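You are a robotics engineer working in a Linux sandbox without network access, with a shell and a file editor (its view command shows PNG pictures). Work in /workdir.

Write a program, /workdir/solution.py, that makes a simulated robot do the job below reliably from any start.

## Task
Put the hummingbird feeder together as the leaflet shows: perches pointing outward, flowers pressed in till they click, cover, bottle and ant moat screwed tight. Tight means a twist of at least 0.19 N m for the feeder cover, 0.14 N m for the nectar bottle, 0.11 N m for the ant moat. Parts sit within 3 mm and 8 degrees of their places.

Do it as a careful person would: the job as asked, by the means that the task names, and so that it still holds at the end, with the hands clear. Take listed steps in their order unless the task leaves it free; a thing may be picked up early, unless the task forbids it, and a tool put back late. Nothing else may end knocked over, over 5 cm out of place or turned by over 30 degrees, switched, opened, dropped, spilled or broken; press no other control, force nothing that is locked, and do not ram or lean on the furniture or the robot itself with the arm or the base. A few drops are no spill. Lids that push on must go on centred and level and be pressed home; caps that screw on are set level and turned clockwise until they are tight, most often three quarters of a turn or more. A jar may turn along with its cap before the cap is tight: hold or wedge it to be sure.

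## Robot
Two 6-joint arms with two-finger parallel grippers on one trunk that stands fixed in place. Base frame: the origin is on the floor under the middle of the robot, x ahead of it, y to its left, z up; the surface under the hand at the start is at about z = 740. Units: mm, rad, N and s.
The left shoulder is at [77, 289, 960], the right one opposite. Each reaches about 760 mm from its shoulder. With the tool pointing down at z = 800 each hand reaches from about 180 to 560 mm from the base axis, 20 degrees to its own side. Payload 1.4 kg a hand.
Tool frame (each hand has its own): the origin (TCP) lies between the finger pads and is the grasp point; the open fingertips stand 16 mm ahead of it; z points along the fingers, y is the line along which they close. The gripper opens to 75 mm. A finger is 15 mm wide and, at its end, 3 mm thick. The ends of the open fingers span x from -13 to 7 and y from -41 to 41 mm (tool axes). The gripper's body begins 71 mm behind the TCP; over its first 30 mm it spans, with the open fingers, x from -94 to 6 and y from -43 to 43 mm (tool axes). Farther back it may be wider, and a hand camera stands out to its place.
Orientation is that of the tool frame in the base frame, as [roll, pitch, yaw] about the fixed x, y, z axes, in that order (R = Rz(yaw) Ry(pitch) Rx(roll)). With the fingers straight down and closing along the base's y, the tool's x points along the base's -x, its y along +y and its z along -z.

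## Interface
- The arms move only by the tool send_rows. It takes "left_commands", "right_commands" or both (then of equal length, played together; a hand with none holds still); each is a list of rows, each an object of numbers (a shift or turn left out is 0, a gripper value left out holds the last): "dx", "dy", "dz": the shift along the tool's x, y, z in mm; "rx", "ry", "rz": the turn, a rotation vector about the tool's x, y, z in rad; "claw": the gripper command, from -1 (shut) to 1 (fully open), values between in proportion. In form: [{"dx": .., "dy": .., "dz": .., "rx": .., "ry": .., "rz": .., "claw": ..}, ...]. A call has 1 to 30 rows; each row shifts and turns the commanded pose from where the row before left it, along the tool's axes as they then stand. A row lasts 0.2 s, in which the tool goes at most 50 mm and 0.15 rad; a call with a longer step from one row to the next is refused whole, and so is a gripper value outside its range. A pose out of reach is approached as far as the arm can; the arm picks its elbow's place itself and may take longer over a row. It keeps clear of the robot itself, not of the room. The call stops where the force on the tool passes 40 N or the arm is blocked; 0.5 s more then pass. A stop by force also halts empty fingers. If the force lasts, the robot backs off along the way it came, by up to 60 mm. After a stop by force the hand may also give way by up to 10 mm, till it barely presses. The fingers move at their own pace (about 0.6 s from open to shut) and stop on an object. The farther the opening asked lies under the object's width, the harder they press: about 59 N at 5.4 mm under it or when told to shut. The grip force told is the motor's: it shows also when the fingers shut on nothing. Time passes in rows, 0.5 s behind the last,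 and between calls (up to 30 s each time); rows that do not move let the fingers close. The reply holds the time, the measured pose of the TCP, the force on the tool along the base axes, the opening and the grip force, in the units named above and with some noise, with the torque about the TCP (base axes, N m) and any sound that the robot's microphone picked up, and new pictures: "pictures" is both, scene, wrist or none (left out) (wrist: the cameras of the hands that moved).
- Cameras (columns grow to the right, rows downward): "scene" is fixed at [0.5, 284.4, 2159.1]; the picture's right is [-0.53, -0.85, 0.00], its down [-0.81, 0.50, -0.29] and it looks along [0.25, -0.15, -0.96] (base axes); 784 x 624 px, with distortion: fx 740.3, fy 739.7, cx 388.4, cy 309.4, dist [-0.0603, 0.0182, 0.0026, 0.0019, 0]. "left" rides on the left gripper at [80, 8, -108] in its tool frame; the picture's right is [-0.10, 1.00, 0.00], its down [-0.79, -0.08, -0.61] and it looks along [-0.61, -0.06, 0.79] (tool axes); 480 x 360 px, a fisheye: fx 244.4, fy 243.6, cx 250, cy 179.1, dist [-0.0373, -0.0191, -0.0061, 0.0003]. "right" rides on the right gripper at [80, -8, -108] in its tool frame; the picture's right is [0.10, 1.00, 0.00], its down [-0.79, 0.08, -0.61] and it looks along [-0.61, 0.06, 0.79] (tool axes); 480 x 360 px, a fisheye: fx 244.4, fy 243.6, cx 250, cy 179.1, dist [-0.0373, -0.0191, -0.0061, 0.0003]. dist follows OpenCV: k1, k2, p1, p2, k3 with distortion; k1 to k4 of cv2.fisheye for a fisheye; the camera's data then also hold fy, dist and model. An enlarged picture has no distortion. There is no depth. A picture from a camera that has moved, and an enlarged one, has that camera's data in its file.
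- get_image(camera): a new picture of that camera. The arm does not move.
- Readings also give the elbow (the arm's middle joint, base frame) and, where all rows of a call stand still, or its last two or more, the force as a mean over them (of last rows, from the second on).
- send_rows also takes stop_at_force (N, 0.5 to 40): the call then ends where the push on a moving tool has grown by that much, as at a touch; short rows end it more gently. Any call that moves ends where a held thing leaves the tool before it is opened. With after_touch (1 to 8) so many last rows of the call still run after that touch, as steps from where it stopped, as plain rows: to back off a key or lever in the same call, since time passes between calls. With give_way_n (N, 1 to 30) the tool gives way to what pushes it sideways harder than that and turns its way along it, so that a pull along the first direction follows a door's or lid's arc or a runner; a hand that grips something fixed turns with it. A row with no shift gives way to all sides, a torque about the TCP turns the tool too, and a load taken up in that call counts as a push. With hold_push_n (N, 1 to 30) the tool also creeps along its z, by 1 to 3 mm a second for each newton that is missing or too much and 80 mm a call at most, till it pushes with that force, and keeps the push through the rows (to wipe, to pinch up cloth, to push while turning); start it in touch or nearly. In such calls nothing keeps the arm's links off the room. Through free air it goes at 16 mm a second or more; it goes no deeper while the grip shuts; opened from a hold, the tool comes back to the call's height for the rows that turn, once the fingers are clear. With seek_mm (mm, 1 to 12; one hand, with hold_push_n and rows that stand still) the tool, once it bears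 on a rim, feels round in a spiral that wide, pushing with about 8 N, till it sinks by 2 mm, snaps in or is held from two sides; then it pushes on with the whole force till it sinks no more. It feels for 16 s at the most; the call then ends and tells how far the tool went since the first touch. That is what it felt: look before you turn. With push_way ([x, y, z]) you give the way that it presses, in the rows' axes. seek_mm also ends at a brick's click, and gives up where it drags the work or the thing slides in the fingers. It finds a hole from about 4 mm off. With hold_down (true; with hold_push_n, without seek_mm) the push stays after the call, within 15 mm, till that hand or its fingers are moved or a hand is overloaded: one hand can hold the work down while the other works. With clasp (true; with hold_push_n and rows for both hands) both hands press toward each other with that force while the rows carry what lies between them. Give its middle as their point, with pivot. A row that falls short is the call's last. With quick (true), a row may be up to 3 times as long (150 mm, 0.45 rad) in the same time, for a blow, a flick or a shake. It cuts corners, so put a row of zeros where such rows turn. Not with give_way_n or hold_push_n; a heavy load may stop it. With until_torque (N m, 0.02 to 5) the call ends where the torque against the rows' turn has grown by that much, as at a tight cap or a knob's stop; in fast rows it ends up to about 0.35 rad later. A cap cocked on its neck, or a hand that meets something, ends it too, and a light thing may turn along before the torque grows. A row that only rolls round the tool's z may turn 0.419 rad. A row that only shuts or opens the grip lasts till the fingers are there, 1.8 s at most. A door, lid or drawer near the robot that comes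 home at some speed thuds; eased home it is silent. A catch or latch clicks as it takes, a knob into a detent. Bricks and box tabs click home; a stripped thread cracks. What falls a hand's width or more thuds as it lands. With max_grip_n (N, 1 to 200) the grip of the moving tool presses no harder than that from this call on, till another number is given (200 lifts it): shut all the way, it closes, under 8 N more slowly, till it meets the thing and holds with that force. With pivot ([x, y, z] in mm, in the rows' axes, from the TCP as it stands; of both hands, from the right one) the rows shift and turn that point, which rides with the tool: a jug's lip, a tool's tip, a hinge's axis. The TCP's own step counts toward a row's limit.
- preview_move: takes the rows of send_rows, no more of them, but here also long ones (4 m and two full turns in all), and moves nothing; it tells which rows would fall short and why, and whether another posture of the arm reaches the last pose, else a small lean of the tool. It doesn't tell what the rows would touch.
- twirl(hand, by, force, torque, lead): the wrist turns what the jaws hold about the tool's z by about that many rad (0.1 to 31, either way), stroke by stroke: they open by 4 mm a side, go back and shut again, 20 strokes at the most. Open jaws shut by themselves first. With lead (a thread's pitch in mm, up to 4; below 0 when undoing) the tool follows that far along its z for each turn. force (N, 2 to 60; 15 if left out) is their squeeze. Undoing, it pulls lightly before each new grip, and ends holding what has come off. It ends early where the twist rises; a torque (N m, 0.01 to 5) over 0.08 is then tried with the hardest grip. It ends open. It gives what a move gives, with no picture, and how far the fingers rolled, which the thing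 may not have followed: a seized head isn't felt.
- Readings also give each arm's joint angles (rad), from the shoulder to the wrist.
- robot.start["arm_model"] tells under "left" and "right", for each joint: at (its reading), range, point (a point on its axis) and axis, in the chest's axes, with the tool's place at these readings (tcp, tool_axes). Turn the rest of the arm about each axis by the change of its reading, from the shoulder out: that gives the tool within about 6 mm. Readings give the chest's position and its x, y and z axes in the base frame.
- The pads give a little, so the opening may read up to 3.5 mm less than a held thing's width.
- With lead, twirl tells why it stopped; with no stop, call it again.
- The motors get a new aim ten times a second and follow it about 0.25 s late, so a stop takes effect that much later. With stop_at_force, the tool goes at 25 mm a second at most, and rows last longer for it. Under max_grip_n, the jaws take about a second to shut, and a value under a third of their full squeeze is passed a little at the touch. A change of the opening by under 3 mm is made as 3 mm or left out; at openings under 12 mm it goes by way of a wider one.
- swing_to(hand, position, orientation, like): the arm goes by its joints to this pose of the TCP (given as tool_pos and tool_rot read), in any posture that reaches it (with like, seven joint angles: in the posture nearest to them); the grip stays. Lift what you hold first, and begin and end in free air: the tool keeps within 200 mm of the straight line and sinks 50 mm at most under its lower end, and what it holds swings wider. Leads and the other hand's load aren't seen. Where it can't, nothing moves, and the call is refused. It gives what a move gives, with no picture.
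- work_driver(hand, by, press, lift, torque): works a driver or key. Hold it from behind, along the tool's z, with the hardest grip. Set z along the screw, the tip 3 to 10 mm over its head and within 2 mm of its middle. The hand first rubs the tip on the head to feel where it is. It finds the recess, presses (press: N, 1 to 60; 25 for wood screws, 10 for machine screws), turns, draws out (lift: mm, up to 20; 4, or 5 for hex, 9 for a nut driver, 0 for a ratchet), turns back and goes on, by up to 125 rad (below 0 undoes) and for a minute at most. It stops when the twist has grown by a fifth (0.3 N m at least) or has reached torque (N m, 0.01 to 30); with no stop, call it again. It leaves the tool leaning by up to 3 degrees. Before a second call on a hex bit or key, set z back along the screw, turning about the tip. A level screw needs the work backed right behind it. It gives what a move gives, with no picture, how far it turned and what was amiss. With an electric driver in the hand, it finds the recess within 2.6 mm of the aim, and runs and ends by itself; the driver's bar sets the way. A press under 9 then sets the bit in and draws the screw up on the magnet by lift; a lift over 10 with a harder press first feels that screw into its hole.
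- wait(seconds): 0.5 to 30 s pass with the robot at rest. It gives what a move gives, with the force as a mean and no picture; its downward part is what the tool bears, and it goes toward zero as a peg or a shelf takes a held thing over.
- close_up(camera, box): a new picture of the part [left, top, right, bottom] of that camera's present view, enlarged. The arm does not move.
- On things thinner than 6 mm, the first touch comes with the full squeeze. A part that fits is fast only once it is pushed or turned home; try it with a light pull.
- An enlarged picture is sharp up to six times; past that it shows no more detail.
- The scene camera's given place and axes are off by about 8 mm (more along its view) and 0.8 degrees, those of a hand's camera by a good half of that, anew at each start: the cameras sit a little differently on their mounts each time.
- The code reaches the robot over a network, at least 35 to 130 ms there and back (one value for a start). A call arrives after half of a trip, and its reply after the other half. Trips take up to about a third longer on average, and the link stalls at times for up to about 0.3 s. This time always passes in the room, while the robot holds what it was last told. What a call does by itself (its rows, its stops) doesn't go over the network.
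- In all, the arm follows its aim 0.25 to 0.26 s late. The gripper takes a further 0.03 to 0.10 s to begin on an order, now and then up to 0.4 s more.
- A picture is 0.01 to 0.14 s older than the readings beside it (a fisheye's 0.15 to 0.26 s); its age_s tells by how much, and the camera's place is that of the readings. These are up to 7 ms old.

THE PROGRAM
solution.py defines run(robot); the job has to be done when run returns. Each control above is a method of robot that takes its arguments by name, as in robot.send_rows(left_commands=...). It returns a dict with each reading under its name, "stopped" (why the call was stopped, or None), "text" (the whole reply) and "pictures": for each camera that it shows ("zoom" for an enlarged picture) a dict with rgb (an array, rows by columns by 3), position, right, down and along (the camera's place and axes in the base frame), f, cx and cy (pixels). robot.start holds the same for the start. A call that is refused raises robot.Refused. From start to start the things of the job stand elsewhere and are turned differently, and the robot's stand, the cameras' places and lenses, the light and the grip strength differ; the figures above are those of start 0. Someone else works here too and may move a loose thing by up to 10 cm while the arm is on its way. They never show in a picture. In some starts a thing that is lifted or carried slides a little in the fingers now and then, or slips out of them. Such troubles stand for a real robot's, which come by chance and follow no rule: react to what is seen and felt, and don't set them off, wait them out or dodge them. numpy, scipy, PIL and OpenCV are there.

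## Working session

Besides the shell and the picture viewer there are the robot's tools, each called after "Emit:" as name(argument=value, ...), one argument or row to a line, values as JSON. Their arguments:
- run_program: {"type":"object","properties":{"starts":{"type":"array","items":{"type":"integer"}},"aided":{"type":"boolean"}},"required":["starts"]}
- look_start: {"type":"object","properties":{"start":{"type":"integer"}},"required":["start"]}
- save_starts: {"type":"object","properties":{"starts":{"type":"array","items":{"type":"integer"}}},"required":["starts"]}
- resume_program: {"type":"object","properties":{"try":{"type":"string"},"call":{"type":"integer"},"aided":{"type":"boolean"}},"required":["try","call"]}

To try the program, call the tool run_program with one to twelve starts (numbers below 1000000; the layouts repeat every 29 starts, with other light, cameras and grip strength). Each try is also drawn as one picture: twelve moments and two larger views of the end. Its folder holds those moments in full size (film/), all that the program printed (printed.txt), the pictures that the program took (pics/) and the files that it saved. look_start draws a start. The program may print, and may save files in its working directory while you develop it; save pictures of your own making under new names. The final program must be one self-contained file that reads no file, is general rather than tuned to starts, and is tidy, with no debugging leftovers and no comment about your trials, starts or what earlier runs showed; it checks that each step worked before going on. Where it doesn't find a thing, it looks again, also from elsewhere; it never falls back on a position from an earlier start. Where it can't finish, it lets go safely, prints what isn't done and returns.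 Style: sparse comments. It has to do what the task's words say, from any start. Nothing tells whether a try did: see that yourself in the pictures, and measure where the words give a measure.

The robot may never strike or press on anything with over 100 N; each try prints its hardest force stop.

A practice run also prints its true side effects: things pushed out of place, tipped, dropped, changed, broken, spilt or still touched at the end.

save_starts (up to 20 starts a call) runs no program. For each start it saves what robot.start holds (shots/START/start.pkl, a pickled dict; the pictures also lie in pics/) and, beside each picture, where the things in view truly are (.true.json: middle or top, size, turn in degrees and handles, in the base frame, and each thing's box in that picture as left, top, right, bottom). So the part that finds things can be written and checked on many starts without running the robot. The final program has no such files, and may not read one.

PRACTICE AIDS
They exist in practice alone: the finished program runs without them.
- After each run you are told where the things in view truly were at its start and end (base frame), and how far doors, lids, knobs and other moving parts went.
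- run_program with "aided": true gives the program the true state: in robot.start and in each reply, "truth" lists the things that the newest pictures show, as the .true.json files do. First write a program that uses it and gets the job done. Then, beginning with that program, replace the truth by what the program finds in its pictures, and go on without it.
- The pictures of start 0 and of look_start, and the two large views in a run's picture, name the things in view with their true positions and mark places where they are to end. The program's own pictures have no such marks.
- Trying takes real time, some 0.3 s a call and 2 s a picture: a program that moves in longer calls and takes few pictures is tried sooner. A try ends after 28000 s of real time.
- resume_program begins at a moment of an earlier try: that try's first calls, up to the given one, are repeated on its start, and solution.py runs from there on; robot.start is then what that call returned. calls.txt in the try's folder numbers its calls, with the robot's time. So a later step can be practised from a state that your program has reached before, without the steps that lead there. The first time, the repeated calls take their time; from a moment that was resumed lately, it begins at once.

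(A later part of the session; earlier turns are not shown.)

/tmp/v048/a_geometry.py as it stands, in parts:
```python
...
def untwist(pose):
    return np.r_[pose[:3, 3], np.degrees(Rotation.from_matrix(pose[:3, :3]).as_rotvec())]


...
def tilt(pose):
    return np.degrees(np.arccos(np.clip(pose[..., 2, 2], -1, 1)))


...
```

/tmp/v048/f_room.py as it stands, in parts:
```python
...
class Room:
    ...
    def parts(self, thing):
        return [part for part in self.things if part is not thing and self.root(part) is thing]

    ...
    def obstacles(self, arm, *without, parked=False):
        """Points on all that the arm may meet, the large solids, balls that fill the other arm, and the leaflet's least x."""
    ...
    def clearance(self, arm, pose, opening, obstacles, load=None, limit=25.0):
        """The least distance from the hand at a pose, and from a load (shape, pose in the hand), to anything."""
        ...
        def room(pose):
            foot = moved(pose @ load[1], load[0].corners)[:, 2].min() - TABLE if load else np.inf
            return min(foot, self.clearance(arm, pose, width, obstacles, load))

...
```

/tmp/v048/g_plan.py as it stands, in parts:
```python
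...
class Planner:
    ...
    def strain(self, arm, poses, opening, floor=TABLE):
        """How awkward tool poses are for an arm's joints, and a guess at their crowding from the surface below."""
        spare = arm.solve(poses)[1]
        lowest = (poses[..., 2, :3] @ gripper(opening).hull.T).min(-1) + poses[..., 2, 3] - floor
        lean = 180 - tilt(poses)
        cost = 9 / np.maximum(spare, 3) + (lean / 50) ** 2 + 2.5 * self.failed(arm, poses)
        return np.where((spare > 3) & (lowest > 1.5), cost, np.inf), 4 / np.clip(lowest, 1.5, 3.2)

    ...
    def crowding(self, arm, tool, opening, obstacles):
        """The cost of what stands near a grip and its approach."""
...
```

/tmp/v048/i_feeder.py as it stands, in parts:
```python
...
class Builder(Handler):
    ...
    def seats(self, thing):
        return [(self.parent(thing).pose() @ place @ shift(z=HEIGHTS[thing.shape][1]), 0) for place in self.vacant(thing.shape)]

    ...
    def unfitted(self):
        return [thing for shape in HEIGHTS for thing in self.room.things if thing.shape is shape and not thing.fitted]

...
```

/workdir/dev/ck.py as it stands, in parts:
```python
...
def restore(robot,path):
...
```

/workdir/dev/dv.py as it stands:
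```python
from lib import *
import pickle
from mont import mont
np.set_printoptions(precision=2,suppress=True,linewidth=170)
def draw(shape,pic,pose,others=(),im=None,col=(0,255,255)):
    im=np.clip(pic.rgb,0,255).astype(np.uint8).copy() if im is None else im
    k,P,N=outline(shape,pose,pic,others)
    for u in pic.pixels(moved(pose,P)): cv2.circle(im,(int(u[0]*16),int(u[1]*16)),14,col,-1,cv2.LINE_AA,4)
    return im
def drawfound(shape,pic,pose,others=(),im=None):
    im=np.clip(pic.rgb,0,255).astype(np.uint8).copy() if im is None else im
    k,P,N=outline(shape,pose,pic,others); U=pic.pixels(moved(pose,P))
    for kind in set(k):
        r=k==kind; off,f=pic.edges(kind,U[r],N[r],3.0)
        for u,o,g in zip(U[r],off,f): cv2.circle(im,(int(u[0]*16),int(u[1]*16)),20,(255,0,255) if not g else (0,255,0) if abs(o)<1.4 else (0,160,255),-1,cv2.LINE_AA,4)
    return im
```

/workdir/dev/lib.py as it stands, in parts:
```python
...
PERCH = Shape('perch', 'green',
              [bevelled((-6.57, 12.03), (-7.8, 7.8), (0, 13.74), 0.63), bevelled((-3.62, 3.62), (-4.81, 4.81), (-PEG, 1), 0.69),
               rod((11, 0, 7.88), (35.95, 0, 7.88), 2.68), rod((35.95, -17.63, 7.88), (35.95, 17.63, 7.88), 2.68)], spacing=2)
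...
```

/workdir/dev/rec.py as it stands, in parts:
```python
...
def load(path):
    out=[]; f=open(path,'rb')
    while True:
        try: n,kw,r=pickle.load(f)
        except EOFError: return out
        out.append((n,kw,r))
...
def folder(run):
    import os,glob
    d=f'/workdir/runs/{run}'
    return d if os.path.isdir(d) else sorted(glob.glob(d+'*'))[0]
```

```bash
cd /workdir/dev; ./seg 048_start4 690 881 170 | grep -v "^ *over" | head -120; cat calls.py
```

```text
 look 691 right moat True [ 5.48 0. 0.93 52.67] [ 410.9 -411.9 762.1] 88.8
 look 693 right moat True [ 1.63 0. 0.91 48.62] [ 410.9 -411.9 762. ] 88.9
 aimed 694 [-0. -0.14 0.63 0.05 0.15 0.01]
 gripped 695 moat 44.3 44.2 0.0 [-0.2, 1.6, 3.3]
 look 697 right moat True [ 2.01 0. 0.8 33.69] [ 412.8 -411.6 784.2] 90.9
 plan 697 moat [('right', 'main', 39, 51, ([ 398., -138., 968.]))]
 look 700 right moat True [ 0.37 0. 0.9 24.9 ] [ 396.8 -142.3 995.3] 1.2
 look 702 left bottle True [ 5.59 0. 0.89 61.95] [ 402.7 -141.4 858.1] 0.2
 look 703 left moat True [ 6.65 0. 0.84 27.52] [ 395.8 -142. 995.3] 1.2
 look 705 left bottle True [10.72 0. 0.92 67.06] [ 403.5 -140.9 858.1] 0.2
 look 706 left moat True [4.36 0. 0.71 5.91] [ 395.8 -142.2 995. ] 1.1
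 look 707 right moat True [ 0.46 0. 0.9 25.08] [ 395.8 -142.2 994.9] 1.2
 look 708 right bottle None [0.86 2.89] [ 403.6 -140.8 858.1] 0.2
 look 709 left bottle True [ 4.73 0. 0.93 68.99] [ 403.6 -140.7 858. ] 0.2
 look 710 left moat True [3.65 0. 0.71 6.19] [ 395.6 -142.4 994.8] 1.2
SETBACK 711 the right arm was stopped: out of reach
 plan 713 moat [('right', 'main', 50, 51, ([ 404., -146., 968.]))]
 look 717 right moat True [ 1.01 0. 0.88 25.27] [ 400.7 -140.9 997.6] 1.4
 look 720 left bottle True [ 4.02 0. 0.73 28.51] [ 404. -140.4 858. ] 0.2
 look 721 left moat True [ 7.94 0. 0.91 51.75] [ 400.2 -141.1 998. ] 1.3
 look 724 left bottle True [11.31 0. 0.91 64.62] [ 404.3 -139.7 858.4] 0.3
 look 725 left moat True [13.36 0. 0.74 35.35] [ 400.2 -141.3 997.6] 1.5
 look 726 right moat True [ 0.77 0. 0.89 25.26] [ 400.2 -141.3 997.6] 1.5
 look 727 right bottle None [0.88 4.53] [ 404.3 -139.6 858.4] 0.3
 look 728 left bottle True [ 1.52 0. 0.91 63.49] [ 404.3 -139.6 858.4] 0.3
 look 729 left moat True [11.7 0. 0.75 37.04] [ 400.1 -141.3 997.4] 1.7
 look 731 right bottle None [0.98 7.29] [ 404.4 -139.6 858.4] 0.3
 look 732 left bottle True [ 0.99 0. 0.9 61.78] [ 404.4 -139.6 858.5] 0.3
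 look 733 left moat True [ 5. 0. 0.67 22.22] [ 405.7 -139.7 981.3] 0.8
 look 735 right bottle None [0.87 5.02] [ 404.4 -139.6 858.5] 0.3
 look 736 left bottle True [ 1.41 0. 0.9 60.75] [ 404.4 -139.5 858.5] 0.3
 look 737 left moat True [ 6.66 0. 0.69 25.33] [ 404.5 -141.4 980. ] 0.2
 look 739 right bottle None [0.91 6.16] [ 404.4 -139.6 858.5] 0.3
 look 740 left bottle True [ 2.05 0. 0.91 63.64] [ 404.4 -139.5 858.5] 0.3
 look 741 left moat True [ 4.86 0. 0.7 26.59] [ 404.6 -139.3 983.1] 0.9
 look 743 right bottle None [0.92 6.44] [ 404.4 -139.5 858.5] 0.3
 look 744 left bottle True [ 2.95 0. 0.91 62.76] [ 404.4 -139.5 858.5] 0.3
 look 745 left moat True [ 3.5 0. 0.68 23.26] [ 403.9 -139.1 982.5] 1.0
 look 747 right bottle None [0.91 5.52] [ 404.4 -139.5 858.5] 0.3
 look 748 left bottle True [ 3.5 0. 0.91 63.46] [ 404.4 -139.5 858.5] 0.3
 look 749 left moat True [ 3.53 0. 0.66 20.68] [ 402.9 -140.5 981.6] 0.7
 look 751 right bottle None [0.99 6.99] [ 404.4 -139.5 858.5] 0.3
 look 752 left bottle True [ 4.84 0. 0.9 62.17] [ 404.4 -139.4 858.5] 0.3
 look 753 left moat True [ 3.17 0. 0.68 23.34] [ 403.6 -139.3 982.5] 0.7
 down 754 170.2 170.8 [-0.8, 0.7, 2.5] 
 down 755 166.7 170.1 [-0.1, 0.9, 3.7] 
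 look 764 right basin True [12.93 0. 0.98 46.24] [ 398.9 -139.4 753.3] 0.0
 look 766 right basin True [11.39 0. 0.99 46.87] [ 398.8 -139.1 753.3] 0.0
 look 767 right moat True [ 5.81 0. 0.9 53.11] [ 404.6 -139.3 971.4] 1.5
 gripped 769 moat 44.1 44.2 0 [6.2, 1.8, 2.2]
 refind 774 [ 0.85 177.44 0.13]
 stroke 774 202.5 False Mz 0.07 height 164.1 [ 404.51 -138.43] 
 slip 0.2
 look 777 right basin True [ 6.88 0. 0.97 44.92] [ 398.8 -138.5 753.4] 0.0
 look 778 right moat True [12.67 0. 0.85 55.95] [ 404.7 -138.5 970.9] 1.2
 gripped 781 moat 43.9 44.2 0 [4.3, 2.5, 1.6]
 refind 786 [ 0.84 174. 0.11]
 stroke 786 202.5 False Mz 0.11 height 163.7 [ 404.32 -138.08] 
 slip 0.1
 look 789 right basin True [ 4.06 0. 0.95 42.89] [ 398.7 -138.4 753.5] 0.1
 look 790 right moat True [ 9.22 0. 0.8 46. ] [ 404.5 -138.6 970.3] 1.2
 gripped 793 moat 43.9 44.2 0 [3.5, 2.4, 1.2]
 refind 798 [ 0.85 177.99 0. ]
 stroke 798 202.5 False Mz 0.03 height 162.6 [ 404.26 -137.99] 
 slip 0.1
 look 801 right basin True [ 3.12 0. 0.95 43.61] [ 398.7 -138.4 753.5] 0.1
 look 802 right moat True [10.16 0. 0.86 60.93] [ 404.5 -138.6 969.8] 1.3
 gripped 806 moat 44.1 44.2 0 [3.1, 3.2, 0.3]
 refind 811 [ 0.85 179.89 -0.19]
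 stroke 811 202.5 False Mz 0.07 height 162.6 [ 404.22 -137.96] 
 slip 0.0
 look 814 right basin True [ 3.35 0. 0.96 44.53] [ 398.7 -138.3 753.5] 0.1
 look 815 right moat True [10.73 0. 0.86 56.97] [ 404.7 -138.6 969.4] 1.4
 gripped 818 moat 44.1 44.2 0 [5.1, 2.7, 2.7]
 refind 823 [ 0.84 176.24 -0.18]
 stroke 823 202.5 False Mz 0.08 height 162.6 [ 404.15 -137.9 ] 
 slip 0.0
 look 826 right basin True [ 3.95 0. 0.95 44.12] [ 398.7 -138.3 753.5] 0.1
 look 827 right moat True [10.58 0. 0.86 55.41] [ 404.6 -138.6 969.3] 1.4
 gripped 830 moat 43.9 44.2 0 [6.2, 2.8, 4.4]
 refind 835 [ 0.84 175.18 -0.39]
 stroke 835 202.5 False Mz 0.09 height 162.6 [ 404.1 -137.88] 
 slip 0.0
 look 838 right basin True [ 3.24 0. 0.97 45.18] [ 398.6 -138.3 753.6] 0.1
 look 839 right moat True [ 8.09 0. 0.91 59.44] [ 404.6 -138.8 968.9] 1.4
 gripped 842 moat 44.1 44.2 0 [-4.8, -1.7, -0.4]
 refind 847 [ 0.84 170.79 -0.26]
 stroke 847 202.5 False Mz 0.08 height 162.6 [ 404.09 -137.84] 
 slip 0.0
 look 850 right basin True [ 3.86 0. 0.95 44.11] [ 398.6 -138.3 753.6] 0.1
 look 851 right moat True [ 5.88 0. 0.89 52.36] [ 404.6 -138.6 968.3] 1.1
 gripped 854 moat 44.1 44.2 0 [4.6, 2.9, 0.9]
 refind 859 [ 0.83 170.13 0.18]
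 stroke 859 30.0 True Mz -0.23 height 162.6 [ 404.21 -137.1 ] 
 slip 1.4
 look 861 right basin True [ 3.15 0. 0.97 45.41] [ 397.9 -137.5 753.6] 0.1
 look 862 right moat True [ 3.8 0. 0.84 51.23] [ 403.9 -137.8 968.1] 0.9
 gripped 865 moat 44.1 44.2 0 [-6.6, -2.9, 0.8]
 refind 870 [ 0.83 169.8 0.46]
 stroke 870 30.0 False Mz 0.37 height 162.6 [ 404.87 -137.13] 
 slip 23.6
 look 871 right moat True [12.64 0. 0.93 63.81] [ 404.9 -138.9 968.6] 1.8
 tight 871 [ 0.12 0.04 163.19 0.92 -1.16 21.6 ]
CHECKPOINT 871 None
 refind 874 [ 0.76 138.65 -0.88]
 look 876 right moat True [34.67 10. 0.73 12.7 ] [ 405.3 -137.8 968.2] 1.1
 look 877 right perch False [ 0.27 -53.76] [ 316.5 -121.2 756.7] 0.7
 look 878 right perch None 0 [486.9 -97.7 756.2] 0.2
 look 879 right perch False [ 0.31 -49.25] [ 363. -216.6 756.6] 0.8
 look 880 right perch False [ 0.27 -42.36] [ 468.1 -202. 756.8] 0.3
 look 881 right flower None 0 [ 448.2 -126.9 775.2] 0.8
 review [('cover', [True], ([20.7, 0.1, -0.1])), ('bottle', [True], ([11.8, 0.4, -0.1])), ('moat', [True], ([163.1, 0.3, -0.5])), ('perch', [False], ([15.8, 0.6, 0.3])), 
 discover scene perch [ 352. -211. 745.] [ 0.96 73.5 19.78] True
 discover scene perch [ 321. -104. 745.] [ 0.97 73.24 11.91] True
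 discover scene perch [ 463. -213. 745.] [ 0.98 73.32 7.88] True
import sys,glob
from dv import *
from rec import *
def brief(path,a,b,text=False):
    L=load(path); off=0
    try: off=int(open(path.replace('rec.pkl','offset')).read())
    except Exception: pass
    for i,(n,kw,r) in enumerate(L):
        if not a<=i+off<=b or n=='start': continue
        if n in('close_up','get_image'): print(i+off,n,kw.get('camera')); continue
        side=kw.get('hand') or ('left' if 'left_commands' in kw else 'right'); rows=kw.get(side+'_commands',[])
        s=np.array([[q.get(k,0) for k in ROW_KEYS] for q in rows]).reshape(-1,6).sum(0); s[3:]=np.degrees(s[3:])
        o={k:v for k,v in kw.items() if 'commands' not in k and k!='hand'}
        print(i+off,n[:5],side[0],len(rows),s.round(1),o or '','>',np.array(r[side+'_tool_pos']),'F',np.array(r[side+'_wrist_force']),'M',np.array(r[side+'_moment']),'w',r[side+'_gripper_width'],r[side+'_finger_force'],r['stopped'] or '',extra(r))
def extra(r):
    return ' | '.join(l for l in r['text'].split('\n') if not l.startswith(('time_s','left_','right_','chest','left joints','right joints')))
def pics(path,ns,cols=4,size=300):
    L=load(path); off=0
    try: off=int(open(path.replace('rec.pkl','offset')).read())
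    except Exception: pass
    has=[i+off for i,(n,k,r) in enumerate(L) if n in('close_up','get_image')]; ns=[min(has,key=lambda h:abs(h-n)) for n in ns]
    import os; ov=lambda n:path.replace('rec.pkl',f'ov_{n}.jpg')
    ims=[cv2.imread(ov(n))[...,::-1] if os.path.exists(ov(n)) else list(dec(L[n-off][2])['pictures'].values())[0]['rgb'] for n in ns]; mont(ims,min(cols,len(ims)),size,labels=ns)
if __name__=='__main__':
    p=folder(sys.argv[1])+'/rec.pkl'
    if sys.argv[2]=='p': pics(p,[int(a) for a in sys.argv[4:]],4,int(sys.argv[3]))
    else: brief(p,int(sys.argv[2]),int(sys.argv[3]))
def picture(run,n,room,side):
    p=folder(run)+'/rec.pkl'; L=load(p)
    try: off=int(open(p.replace('rec.pkl','offset')).read())
    except Exception: off=0
    cam=room.scene if side=='scene' else room.arms[side=='right'].camera
    return Picture(list(dec(L[n-off][2])['pictures'].values())[0],cam,cam.balance)
```

```bash
cd /workdir/dev; ./lg 048_start4 900 | grep -E "review|tight"; OMP_NUM_THREADS=1 python calls.py 048_start4 p 420 764 858 870 874 875 877 879 880; python calls.py 048_start4 871 884 | cut -c1-200
```

```text
 tight 127 [ -0.08 0.17 20.44 -0.16 0.19 140.04]
 tight 688 [ 0.15 0.05 10.93 0.26 -0.12 111.87]
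 tight 871 [ 0.12 0.04 163.19 0.92 -1.16 21.6 ]
 review [('cover', [True], ([20.7, 0.1, -0.1])), ('bottle', [True], ([11.8, 0.4, -0.1])), ('moat', [True], ([163.1, 0.3, -0.5])), ('perch', [False], ([15.8, 0.6, 0.3])), ('perch', [None], ([15.2, -0.3, -0. ])), ('perch', [False], ([15.7, 0.4, 0.7])), ('perch', [False], ([15.8, 0.2, 0.4])), ('perch', [True], ([15.7, 0. , 0.6])), ('flower', [True], ([12.4, 0.3, -0.4])), ('flower', [None], ([12.4, 0.8, 0.5])), ('flower', [True], ([12.3, 0.5, 0.6])), ('flower', [True], ([11.5, -0.3, -0.3])), ('flower', [True], ([12.1, 0.1, 0.4]))]
871 close_up right
872 send_ r 30 [-55.8 -61.7 -30.3  46.4   4.1  52.8]  > [ 310.8 -134.8  993.2] F [1.8 2.9 1.3] M [ 0.03 -0.01  0.06] w 64.1 0.1  
873 send_ r 6 [ 4.5  3.6  9.8 -0.  -0.   0. ]  > [ 307.5 -138.   982.9] F [1.1 1.6 2.4] M [0.   0.05 0.09] w 64.1 0.0  
874 close_up right
875 close_up right
876 close_up right
877 close_up right
878 close_up right
879 close_up right
880 close_up right
881 close_up right
882 send_ r 17 [  64.8 -350.2   38.4    1.6   22.6   67.1]  > [ 275.2 -474.9  985.9] F [-2.7  1.9 -2.4] M [-0.07 -0.01 -0.02] w 64.1 0.1  
883 get_image scene
884 close_up scene
```

View /workdir/pics/m.png

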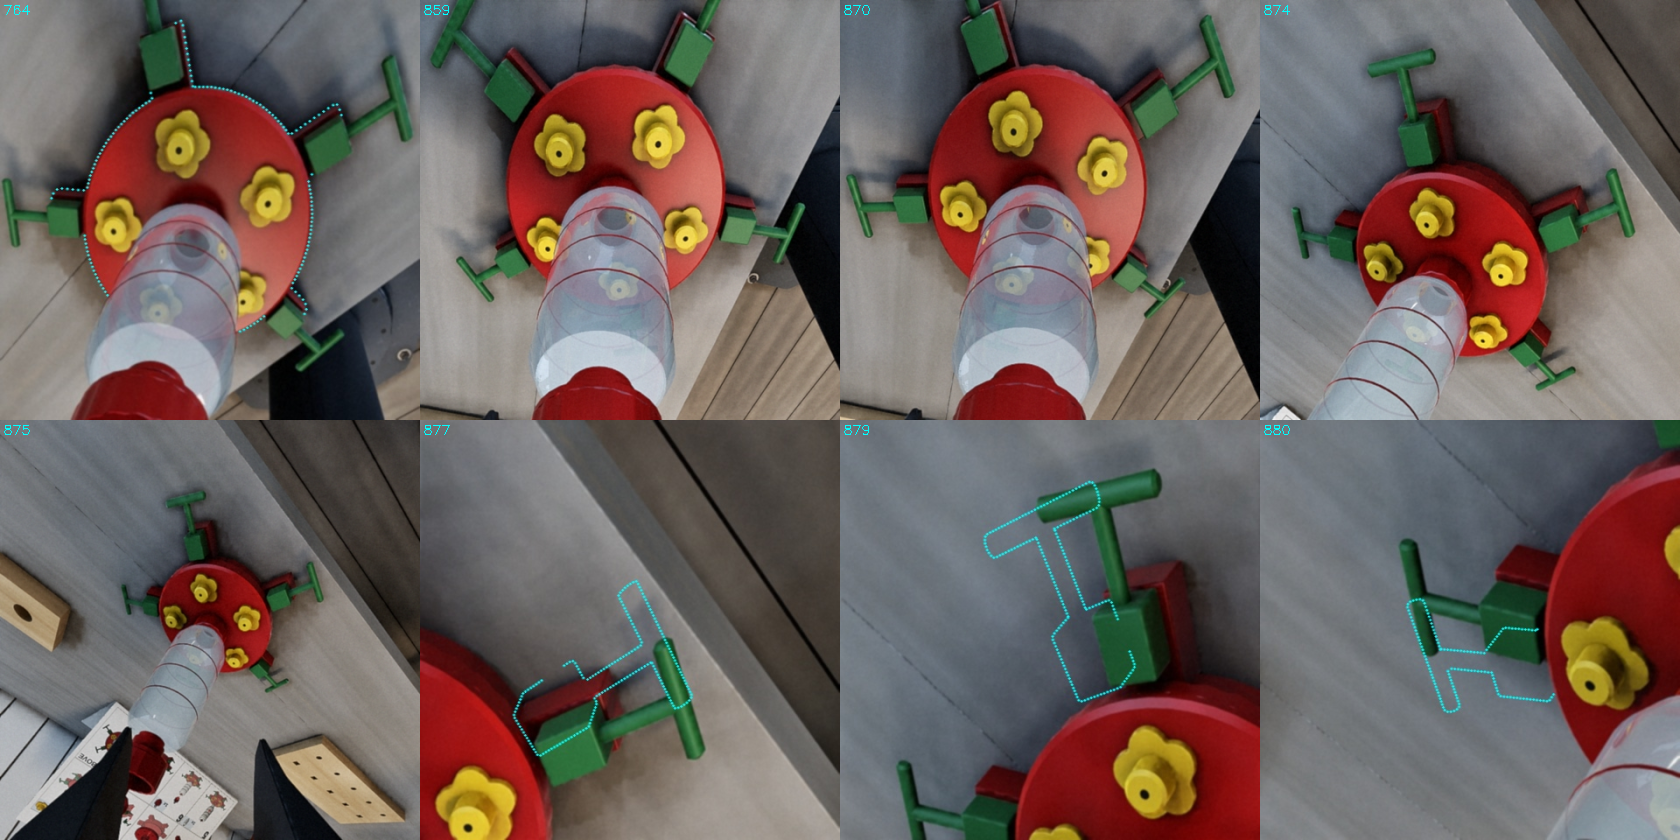

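```bash
cd /workdir/dev; cat t32.py; ls ../runs/048_start4/*.pkl; OMP_NUM_THREADS=1 timeout 500 python t32.py 048_start4 2>&1 | tail -20 | cut -c1-200
```

```text
from t30 import *
for run in sys.argv[1:]:
    job=ck.restore(None,folder(run)+f'/ck_{cks(run)[-1]}.pkl'); room=job.room; t=job.unfitted()[0]
    if t is room.cover: job.planner.reserved=job.site(); print(job.planner.reserved, job.apart([t],job.planner.reserved)); goals=job.planner.rests(t)
    else: goals=job.seats(t)
    why(job,t); t0=time.time(); c,moves=job.planner.cheapest(t,goals)
    print(round(c,1),[(m[0].side, m[1].kind, round(180 - tilt(m[2])), round(180 - tilt(m[3])), m[3][:3, 3].round()) for m in moves or []],round(time.time()-t0,1),'s')
../runs/048_start4/ck_127.pkl
../runs/048_start4/ck_162.pkl
../runs/048_start4/ck_211.pkl
../runs/048_start4/ck_259.pkl
../runs/048_start4/ck_289.pkl
../runs/048_start4/ck_343.pkl
../runs/048_start4/ck_377.pkl
../runs/048_start4/ck_429.pkl
../runs/048_start4/ck_466.pkl
../runs/048_start4/ck_50.pkl
../runs/048_start4/ck_504.pkl
../runs/048_start4/ck_575.pkl
../runs/048_start4/ck_688.pkl
../runs/048_start4/ck_871.pkl
../runs/048_start4/ck_928.pkl
../runs/048_start4/ck_933.pkl
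../runs/048_start4/rec.pkl
perch [ 500.  -441.4  744.4] tilt 27.0 foot 738.9
   usual 420 {'all': 420, 'strain': 16, 'lift': 14, 'free': 14} [13.  12.6 11.6 10.8] [('main', 7), ('main', 7), ('main', 17), ('main', 17), ('main', 27), ('main', 27)]
   pinch 331 {'all': 331, 'strain': 164, 'lift': 164, 'free': 164} [13.8 12.7 12.4 12.3] [('rough', 20), ('rough', 15), ('rough', 31), ('rough', 27), ('rough', 12), ('rough', 29)]
   spots 6
inf [] 0.9 s
```

```bash
cd /workdir/dev; ./lg 048_start22 200 | grep -E "block|plan|site|SETBACK|way out" | head -50; ./seg 048_start22 50 110 170 | grep -v "^ *over" | head -70
```

```text
 discover scene block [191. 759. 759.] [ 0.07 -70.06 -92.99] False
 discover scene block [ 604. -283. 759.] [ 1. 117.73 -4.26] True
site [ 439.21 -187.35] [613.19 -31.69]
 plan 50 cover [('right', 'main', 0, 0, ([ 438., -356., 771.]))]
 plan 59 cover [('right', 'main', 0, 0, ([ 438., -356., 771.]))]
 plan 67 basin [('right', 'main', 20, 20, ([ 414., -266., 761.]))]
 plan 76 basin [('right', 'main', 19, 20, ([ 413., -266., 762.]))]
 plan 84 cover [('right', 'main', 0, 0, ([ 440., -188., 796.]))]
 plan 96 cover [('right', 'main', 0, 0, ([ 440., -188., 795.]))]
 plan 147 perch [('right', 'main', 27, 0, ([ 402., -259., 776.]))]
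 plan 155 perch [('right', 'main', 27, 1, ([ 402., -258., 775.]))]
 plan 178 perch [('left', 'main', 2, 3, ([422., 164., 768.])), ('right', 'main', 37, 10, ([ 366., -172., 775.]))]
 plan 190 perch [('left', 'main', 2, 3, ([421., 165., 768.])), ('right', 'main', 37, 10, ([ 366., -172., 775.]))]
 plan 198 perch [('right', 'main', 37, 10, ([ 366., -172., 775.]))]
 plan 209 perch [('right', 'main', 37, 10, ([ 366., -172., 776.]))]
 plan 242 perch [('left', 'main', 27, 27, ([523., 1., 766.])), ('right', 'main', 27, 0, ([ 440., -117., 773.]))]
 plan 252 perch [('left', 'main', 27, 27, ([523., 1., 766.])), ('right', 'main', 27, 0, ([ 440., -117., 773.]))]
 plan 260 perch [('right', 'main', 27, 0, ([ 440., -117., 773.]))]
 plan 271 perch [('right', 'main', 27, 0, ([ 440., -117., 774.]))]
 plan 292 perch [('left', 'rough', 30, 30, ([513., 16., 769.])), ('right', 'main', 27, 0, ([ 492., -249., 773.]))]
 plan 304 perch [('left', 'rough', 30, 30, ([512., 16., 769.])), ('right', 'main', 28, 0, ([ 492., -249., 773.]))]
 plan 312 perch [('right', 'main', 27, 0, ([ 492., -249., 773.]))]
 plan 323 perch [('right', 'main', 28, 1, ([ 492., -250., 773.]))]
 plan 336 perch [('left', 'main', 4, 27, ([523., 1., 766.])), ('right', 'main', 17, 10, ([ 512., -165., 775.]))]
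 plan 347 perch [('left', 'main', 4, 27, ([523., 0., 766.])), ('right', 'main', 17, 10, ([ 512., -165., 775.]))]
 plan 357 perch [('right', 'main', 17, 10, ([ 512., -165., 775.]))]
 plan 370 perch [('right', 'main', 17, 10, ([ 514., -165., 775.]))]
 plan 393 flower [('right', 'main', 1, 0, ([ 401., -194., 795.]))]
 plan 405 flower [('right', 'main', 0, 1, ([ 400., -195., 795.]))]
 plan 422 flower [('right', 'main', 10, 10, ([ 429., -150., 796.]))]
 plan 436 flower [('right', 'main', 9, 9, ([ 432., -234., 794.]))]
 plan 460 flower [('left', 'main', 29, 30, ([ 431., -147., 796.]))]
 plan 474 flower [('left', 'main', 30, 29, ([ 431., -148., 795.]))]
 plan 493 flower [('left', 'petals', 40, 6, ([412., 54., 763.])), ('right', 'main', 36, 10, ([ 479., -224., 796.]))]
 plan 508 flower [('left', 'petals', 39, 6, ([412., 56., 762.])), ('right', 'main', 36, 10, ([ 479., -224., 796.]))]
 plan 516 flower [('right', 'main', 29, 10, ([ 479., -224., 796.]))]
 plan 530 flower [('right', 'main', 29, 10, ([ 479., -224., 796.]))]
 plan 556 flower [('left', 'main', 1, 0, ([409., 2., 770.])), ('right', 'main', 0, 0, ([ 476., -170., 795.]))]
 plan 570 flower [('left', 'main', 0, 5, ([409., 5., 770.])), ('right', 'main', 0, 0, ([ 476., -170., 795.]))]
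 plan 578 flower [('right', 'main', 0, 0, ([ 476., -170., 795.]))]
 plan 591 flower [('right', 'main', 0, 1, ([ 477., -173., 794.]))]
 plan 607 bottle [('right', 'neck', 41, 30, ([401., -27., 774.])), ('left', 'main', 30, 60, ([ 441., -196., 877.]))]
 plan 617 bottle [('right', 'neck', 39, 30, ([401., -27., 774.])), ('left', 'main', 30, 60, ([ 441., -196., 877.]))]
 plan 626 bottle [('left', 'main', 30, 60, ([ 441., -196., 877.]))]
 plan 637 bottle [('left', 'main', 29, 60, ([ 441., -196., 876.]))]
site [ 450.73 -228.54] [ 450.73 -228.54]
 plan 750 moat [('right', 'main', 12, 80, ([ 446., -233., 962.]))]
 plan 759 moat [('right', 'main', 11, 80, ([ 445., -233., 963.]))]
CHECKPOINT 50 None
site [ 439.21 -187.35] [613.19 -31.69]
 plan 50 cover [('right', 'main', 0, 0, ([ 438., -356., 771.]))]
 look 52 right cover True [ 0.57 0. 0.98 183.92] [ 452.9 -265.6 754.6] 0.0
 look 54 right cover True [ 4.25 0. 0.97 177.68] [ 453. -265.4 754.6] 0.0
 aimed 56 [ 0.02 -0.15 -0.02 -0.15 -0.2 0.02]
 gripped 57 cover 37.0 36.8 0.0 [5.7, -1.7, 2.4]
 look 59 right cover True [ 0.02 0. 0.96 158.41] [ 453. -266. 774.8] 0.3
 plan 59 cover [('right', 'main', 0, 0, ([ 438., -356., 771.]))]
 look 61 right cover True [ 0.15 0. 0.9 130.03] [ 437.4 -357.4 775.8] 0.5
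 look 67 right cover True [ 1.35 0. 0.98 184.49] [ 437.8 -357.8 754.6] 0.0
 plan 67 basin [('right', 'main', 20, 20, ([ 414., -266., 761.]))]
 look 69 right basin True [ 2.03 0. 1. 101.23] [619. -31.3 753.3] 0.0
 look 71 right basin True [ 2.59 0. 0.98 80.39] [619.1 -31.3 753.3] 0.0
 aimed 73 [0.71 0.31 0.58 0.35 0.1 0.25]
 gripped 74 basin 19.5 19.5 0.1 [-8.6, -4.0, 2.2]
 look 76 right basin True [ 0.56 0. 0.99 84.93] [617.5 -32.7 769. ] 0.9
 plan 76 basin [('right', 'main', 19, 20, ([ 413., -266., 762.]))]
 look 78 right basin True [ 0.32 0. 0.9 66.04] [ 445.6 -186.7 775.8] 0.9
 look 84 right basin True [ 0.47 0. 1. 97.23] [ 444.1 -183.6 753.3] 0.0
 plan 84 cover [('right', 'main', 0, 0, ([ 440., -188., 796.]))]
 look 86 right cover True [ 0.69 0. 0.97 181.14] [ 437.9 -357.1 754.6] 0.0
 around basin [ 2.41 0. 0.97 52.63]
 around moat [ 5.28 0. 0.99 29.53]
 look 90 right cover True [ 1.16 0. 0.95 170.83] [ 438.4 -356.5 754.7] 0.0
 aimed 93 [-0.14 -0.7 -0.02 0.15 0.29 0.15]
 gripped 94 cover 37.0 36.8 0.0 [-2.4, -0.4, 3.6]
 look 96 right cover True [ 0.41 0. 0.92 137.1 ] [ 437.3 -356.5 775. ] 0.3
 plan 96 cover [('right', 'main', 0, 0, ([ 440., -188., 795.]))]
 look 99 right cover True [ 0.79 0. 0.92 131.04] [ 440.4 -188.2 800.7] 0.7
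 look 100 right basin True [ 3.82 0. 1. 67.7 ] [ 443.8 -184.1 753.3] 0.0
 look 102 right basin True [ 1.87 0. 1. 80.08] [ 443.8 -184.1 753.3] 0.0
 look 104 right basin True [ 1.54 0. 0.99 79.03] [ 443.8 -184.1 753.3] 0.0
 look 106 right basin True [ 1.01 0. 1. 80.75] [ 443.8 -184.1 753.3] 0.0
 look 108 right basin True [ 3.42 0. 1. 77.86] [ 443.8 -184.1 753.3] 0.0
 down 109 25.0 26.1 [-6.1, -2.3, 7.4] 
 down 110 24.8 26.1 [-4.3, -1.3, 9.7] 
```

View /workdir/runs/048_start22/film.png

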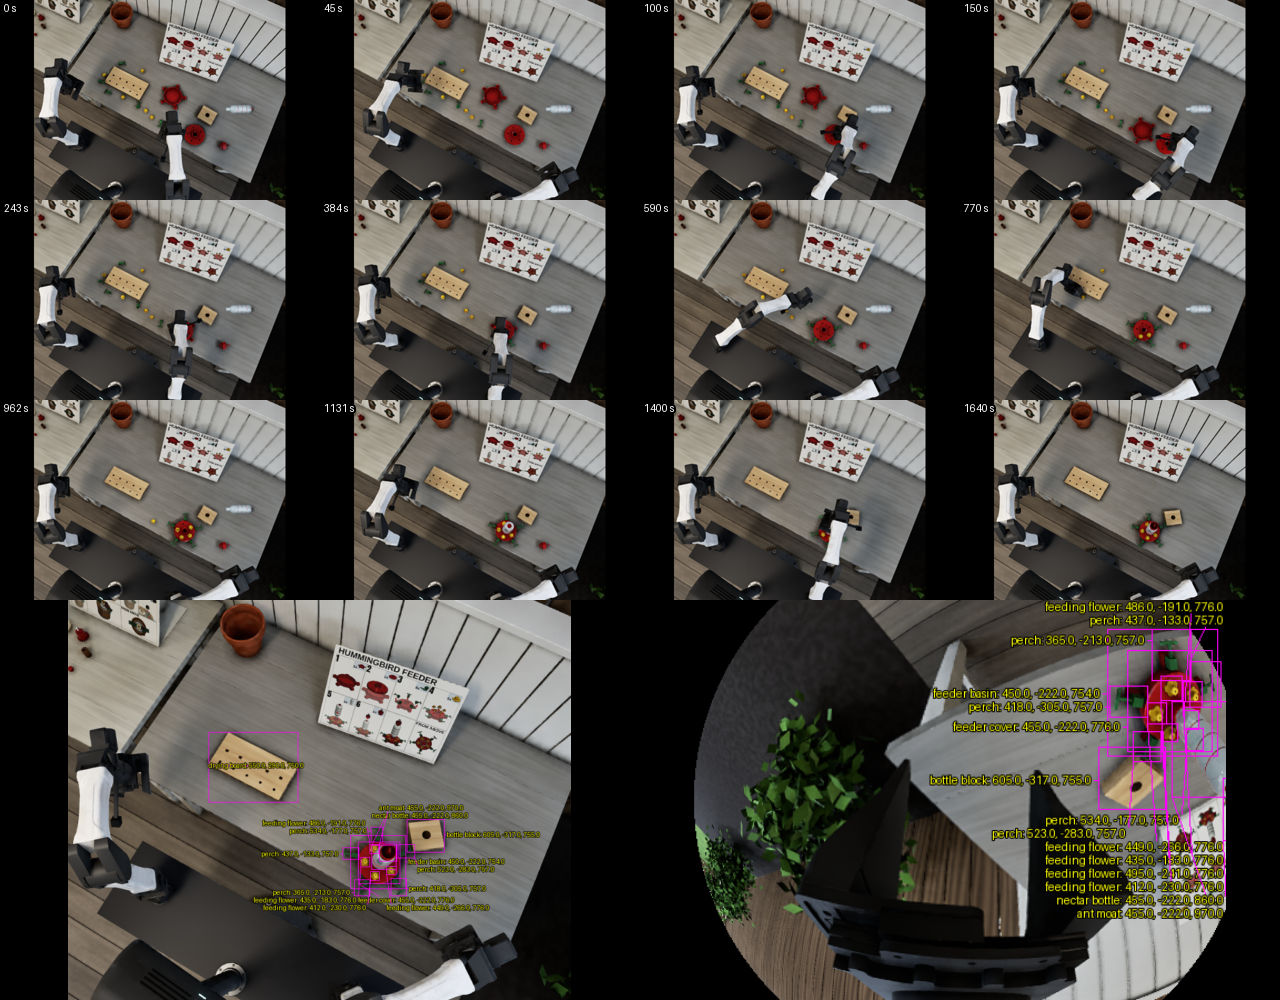

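```bash
cd /workdir/dev; ./seg 048_start22 637 912 170 | grep -E "stroke|slip|site|tight|SETB|plan" ; cat > t45.py <<'E'
import sys
from rec import *
L=load(folder(sys.argv[1])+'/rec.pkl'); last=None
for i,(n,kw,r) in enumerate(L):
    for t in r.get('truth') or []:
        if sys.argv[2] in t.get('name',''):
            cur=(tuple(t.get('middle')),t.get('turn_deg',t.get('turned',t.get('turn'))))
            if last is None or np.abs(np.subtract(cur[0],last[0])).max()>1.5: print(i,r.get('time_s'),cur); last=cur
E
python t45.py 048_start22 block;  python t45.py 048_start22 cover | tail -12; echo; python t45.py 048_start24 block
```

```text
 plan 637 bottle [('left', 'main', 29, 60, ([ 441., -196., 876.]))]
 stroke 690 217.5 False Mz 0.06 height 16.8 [ 447.18 -205.75] heard: snap
 slip -0.4
 stroke 702 217.5 False Mz 0.07 height 15.3 [ 445.59 -211.02] heard: snap
 slip 5.2
 stroke 714 217.5 False Mz 0.06 height 12.5 [ 446.08 -212.74] heard: snap
 slip 0.4
 stroke 726 217.5 False Mz 0.12 height 12.3 [ 447.38 -216.83] heard: snap
 slip 4.9
 stroke 738 37.5 True Mz -0.25 height 12.3 [ 447.61 -222.56] heard: snap
 slip 1.7
 stroke 749 30.0 False Mz 0.45 height 12.3 [ 450.78 -228.52] heard: snap
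 slip 25.5
 tight 750 [ -0.03 0.41 10.45 -0.06 0.17 -97.33]
site [ 450.73 -228.54] [ 450.73 -228.54]
 plan 750 moat [('right', 'main', 12, 80, ([ 446., -233., 962.]))]
 plan 759 moat [('right', 'main', 11, 80, ([ 445., -233., 963.]))]
 stroke 802 172.5 False Mz 0.07 height 165.1 [ 452.44 -226.76] 
 slip -1.7
 stroke 814 172.5 False Mz 0.09 height 164.1 [ 452.5 -226.42] 
 slip 0.0
 stroke 825 172.5 False Mz 0.09 height 163.3 [ 452.71 -226.21] 
 slip -0.0
 stroke 836 172.5 False Mz 0.03 height 162.6 [ 452.92 -226.11] 
 slip 0.0
 stroke 847 172.5 False Mz 0.08 height 163.2 [ 452.97 -225.97] 
 slip 0.0
 stroke 858 172.5 False Mz 0.1 height 162.6 [ 453.04 -225.9 ] 
 slip 0.0
 stroke 869 172.5 False Mz 0.03 height 162.6 [ 453.12 -225.87] 
 slip 0.0
 stroke 881 172.5 False Mz 0.06 height 162.6 [ 453.16 -225.71] 
 slip 0.0
 stroke 893 67.5 True Mz -0.16 height 162.6 [ 453.27 -225.68] 
 slip -0.0
 stroke 904 30.0 False Mz 0.28 height 162.6 [ 455.01 -225.32] 
 slip 26.5
 tight 905 [ -0.07 0.24 163.21 0.86 -0.53 -0.42]
Traceback (most recent call last):
  File "/workdir/dev/t45.py", line 7, in <module>
    cur=(tuple(t.get('middle')),t.get('turn_deg',t.get('turned',t.get('turn'))))
         ~~~~~^^^^^^^^^^^^^^^^^
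TypeError: 'NoneType' object is not iterable
Traceback (most recent call last):
  File "/workdir/dev/t45.py", line 7, in <module>
    cur=(tuple(t.get('middle')),t.get('turn_deg',t.get('turned',t.get('turn'))))
         ~~~~~^^^^^^^^^^^^^^^^^
TypeError: 'NoneType' object is not iterable
Traceback (most recent call last):
  File "/workdir/dev/t45.py", line 7, in <module>
    cur=(tuple(t.get('middle')),t.get('turn_deg',t.get('turned',t.get('turn'))))
         ~~~~~^^^^^^^^^^^^^^^^^
TypeError: 'NoneType' object is not iterable
```

```bash
cd /workdir/dev; python - <<'E'
from rec import *
L=load(folder('048_start22')+'/rec.pkl')
print([t for t in L[0][2]['truth'] if 'block' in str(t)])
E
```

```text
[{'name': 'bottle block', 'centre': [602.0, -278.0, 755.0], 'size': [100.0, 90.0, 30.0], 'yaw': -93.0, 'tilt': 0, 'foot_top_z': [740.0, 770.0]}]
```

```bash
cd /workdir/dev; cat > t45.py <<'E'
import sys
from rec import *
L=load(folder(sys.argv[1])+'/rec.pkl'); last=None
for i,(n,kw,r) in enumerate(L):
    for t in r.get('truth') or []:
        if sys.argv[2] in t.get('name',''):
            cur=(*t['centre'],t['yaw'])
            if last is None or np.abs(np.subtract(cur,last)[:3 if 'cover' in t['name'] else 4]).max()>1.5: print(i,r.get('time_s'),cur); last=cur
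E
python t45.py 048_start22 block;  python t45.py 048_start22 cover | tail -12; echo; python t45.py 048_start24 block; python calls.py 048_start22 676 704 | cut -c1-230
```

```text
0 0.0 (602.0, -278.0, 755.0, -93.0)
746 1282.5 (602.0, -300.0, 755.0, -74.0)
747 1283.8 (603.0, -305.0, 755.0, -69.0)
901 1614.9 (605.0, -317.0, 755.0, -55.0)
488 800.0 (444.0, -195.0, 776.0, 128.0)
490 802.7 (442.0, -195.0, 776.0, 128.0)
670 1116.4 (444.0, -195.0, 777.0, 129.0)
671 1118.2 (448.0, -201.0, 776.0, 130.0)
687 1158.0 (447.0, -206.0, 776.0, 127.0)
699 1185.6 (446.0, -212.0, 776.0, 121.0)
700 1186.9 (447.0, -210.0, 776.0, 121.0)
723 1241.1 (447.0, -216.0, 776.0, 116.0)
735 1264.8 (448.0, -219.0, 776.0, 114.0)
746 1282.5 (452.0, -224.0, 776.0, 92.0)
786 1356.2 (453.0, -222.0, 776.0, 91.0)
867 1543.1 (455.0, -222.0, 776.0, 90.0)

4 8.8 (599.0, -300.0, 755.0, -61.0)
628 1058.3 (597.0, -301.0, 755.0, -62.0)
629 1060.5 (595.0, -301.0, 755.0, -63.0)
676 send_ l 8 [ 19.3  94.7 -48.3  -6.9  -2.  -23.5]  > [268.6 474.1 980.3] F [ 1.2  0.  -2.1] M [ 0.02 -0.07 -0.07] w 75.0 0.1  
677 send_ r 30 [-273.1   20.2    9.7  -12.     3.2 -164.2]  > [ 438.8 -216.8  997.4] F [-6.4 -1.2 -3.2] M [ 0.02 -0.02 -0.03] w 45.9 0.1  
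678 send_ r 8 [-12.8 -11.3  26.3  -0.4  -0.1  -6.3]  > [ 438.5 -196.3  970.1] F [4.5 0.9 1.6] M [0.03 0.03 0.03] w 74.9 0.1  
679 close_up right
680 send_ r 7 [15.1  0.3 31.7 -0.2  0.9  0.4]  > [ 447.3 -207.3  941.1] F [-1.1  0.5  1. ] M [ 0.03  0.07 -0.03] w 74.9 0.0  
681 send_ r 8 [-0.6 -1.1 20.2 -0.5  0.2 -0. ]  > [ 448.6 -206.3  920.6] F [-1.7 -0.7  2.1] M [0.06 0.03 0.04] w 74.9 0.0  
682 close_up right
683 close_up right
684 send_ r 8 [-1.   1.  16.   0.1 -0.   0.5]  > [ 447.  -205.6  904.4] F [ 0.2 -1.5  1.6] M [0.06 0.08 0.07] w 74.9 0.0  
685 send_ r 1 [0. 0. 0. 0. 0. 0.] {'max_grip_n': 30} > [ 446.8 -205.6  904.2] F [ 1.7 -0.5  3.2] M [0.11 0.01 0.05] w 55.0 31.3  
686 send_ r 4 [0. 0. 0. 0. 0. 0.] {'hold_push_n': 15, 'push_way': [0.015914988353407516, -0.010080927651974676, 0.9998225282735864]} > [ 447.  -207.6  902.4] F [ 0.1  1.2 16.8] M [0.19 0.28 0.04] w 55.0 31.0  
687 send_ r 29 [-11.3   9.5  -1.2  -0.2  -1.  217.7] {'hold_push_n': 15, 'push_way': [-0.0002033263080181321, -0.009868117746782696, 0.9999512882688576], 'until_torque': 0.21428571428571427} > [ 449.5 -205.1  900.6] F [ 3.4 -2.7 1
688 send_ r 4 [0. 0. 0. 0. 0. 0.] {'hold_push_n': 1, 'push_way': [0.0032465723206210255, 0.0011240911630866347, 0.9999940980761958]} > [ 450.5 -204.5  902. ] F [-6.2 -1.7  0.4] M [ 0.   -0.09  0.  ] w 55.0 30.4  
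689 send_ r 1 [0. 0. 0. 0. 0. 0.] {'max_grip_n': 200} > [ 452.5 -204.4  902.4] F [-6.5 -1.9 -1. ] M [-0.08 -0.04  0.08] w 75.0 0.0  
690 close_up right
691 send_ r 30 [   9.6   -7.9   -3.8    0.5    1.3 -217.3]  > [ 443.9 -208.1  903.9] F [ 6.1  2.4 -0.5] M [-0.08  0.   -0.01] w 75.0 0.0  
692 send_ r 3 [0. 0. 0. 0. 0. 0.]  > [ 445.  -207.4  903.9] F [5.5 2.6 0.7] M [-0.09  0.01 -0.04] w 75.0 0.1  
693 close_up right
694 close_up right
695 send_ r 8 [ 3.8  1.3  1.   0.5  0.5 -1.1]  > [ 447.7 -208.8  906.3] F [-0.5 -1.2  2.1] M [0.04 0.02 0.05] w 75.0 0.0  
696 send_ r 8 [ 0.6  1.8  3.1 -0.7  0.7  0.9]  > [ 445.8 -210.   902.7] F [-1.6 -1.1  1.1] M [0.06 0.06 0.04] w 75.0 0.0  
697 send_ r 1 [0. 0. 0. 0. 0. 0.] {'max_grip_n': 30} > [ 445.7 -210.   901.7] F [-5.6 -3.2 -0.4] M [ 0.07 -0.08  0.06] w 54.6 30.0  
698 send_ r 4 [0. 0. 0. 0. 0. 0.] {'hold_push_n': 15, 'push_way': [0.012687772048653994, -0.007212232633558358, 0.999893496398932]} > [ 446.1 -211.9  899.5] F [-1.9  0.9 18.4] M [0.25 0.08 0.03] w 54.6 29.7  
699 send_ r 29 [-13.1  11.8  -1.2  -0.3  -1.  217.7] {'hold_push_n': 15, 'push_way': [-0.003450425751932323, -0.0069787611893791105, 0.9999696952680075], 'until_torque': 0.21428571428571427} > [ 448.3 -210.4  898.1] F [ 3.2 -5.  1
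700 send_ r 4 [0. 0. 0. 0. 0. 0.] {'hold_push_n': 1, 'push_way': [0.015067572588640433, 0.0013497759125990123, 0.9998855666331382]} > [ 449.6 -208.8  899.6] F [-7.5 -1.7 -0.4] M [-0.07 -0.08  0.04] w 54.6 30.0  
701 send_ r 1 [0. 0. 0. 0. 0. 0.] {'max_grip_n': 200} > [ 450.6 -206.7  900.1] F [-3.7 -1.2 -0.4] M [-0.03  0.    0.04] w 74.6 0.1  
702 close_up right
703 send_ r 30 [   9.7  -11.2   -4.5    0.5    1.7 -217.4]  > [ 443.3 -212.7  903. ] F [5.3 3.4 0.6] M [ 0.   -0.01 -0.05] w 74.6 0.1  
704 send_ r 3 [0. 0. 0. 0. 0. 0.]  > [ 444.9 -211.9  902.9] F [4.8 0.7 0. ] M [ 0.    0.   -0.05] w 74.6 0.1  
```

```bash
cd /workdir/dev; cat > t46.py <<'E'
from t30 import *
job=ck.restore(None,folder('048_start4')+'/ck_933.pkl'); room=job.room; t=job.unfitted()[0]; P=job.planner
print([ (p.shape.name,p.local[:3,3].round()) for p in room.parts(room.basin) if p.shape is PERCH], len(job.seats(t)))
for seat,_ in job.seats(t):
    print(seat[:3,3], untwist(seat)[5])
    for arm in room.arms:
        ob=room.obstacles(arm,t,parked=True); out=[]
        for g in P.grips[PERCH]:
            tool=seat@g.poses[0]; c=P.strain(arm,tool[None],g.opening,seat[2,3]-1)[0][0]
            if c<np.inf: out.append((g.kind,round(180-tilt(tool)),round(c,1),round(room.clearance(arm,tool,g.opening,ob),1),round(P.crowding(arm,tool,g.opening,ob),1)))
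        print(arm.side,len(out),[o for o in out if o[3]>-3])
E
OMP_NUM_THREADS=1 python t46.py 2>&1 | sed 's/np.float64//g' | cut -c1-900
```

```text
[('perch', array([-60., -44.,  15.])), ('perch', array([75.,  1., 13.])), ('perch', array([-60.,  44.,  14.])), ('perch', array([ 23., -70.,  15.]))] 1
[ 337.41 -182.47  755.31] -132.123796076251
left 4 []
right 17 [('main', 30, (0.7), (2.2), (1.8)), ('main', 40, (1.1), (4.0), (1.0))]
```

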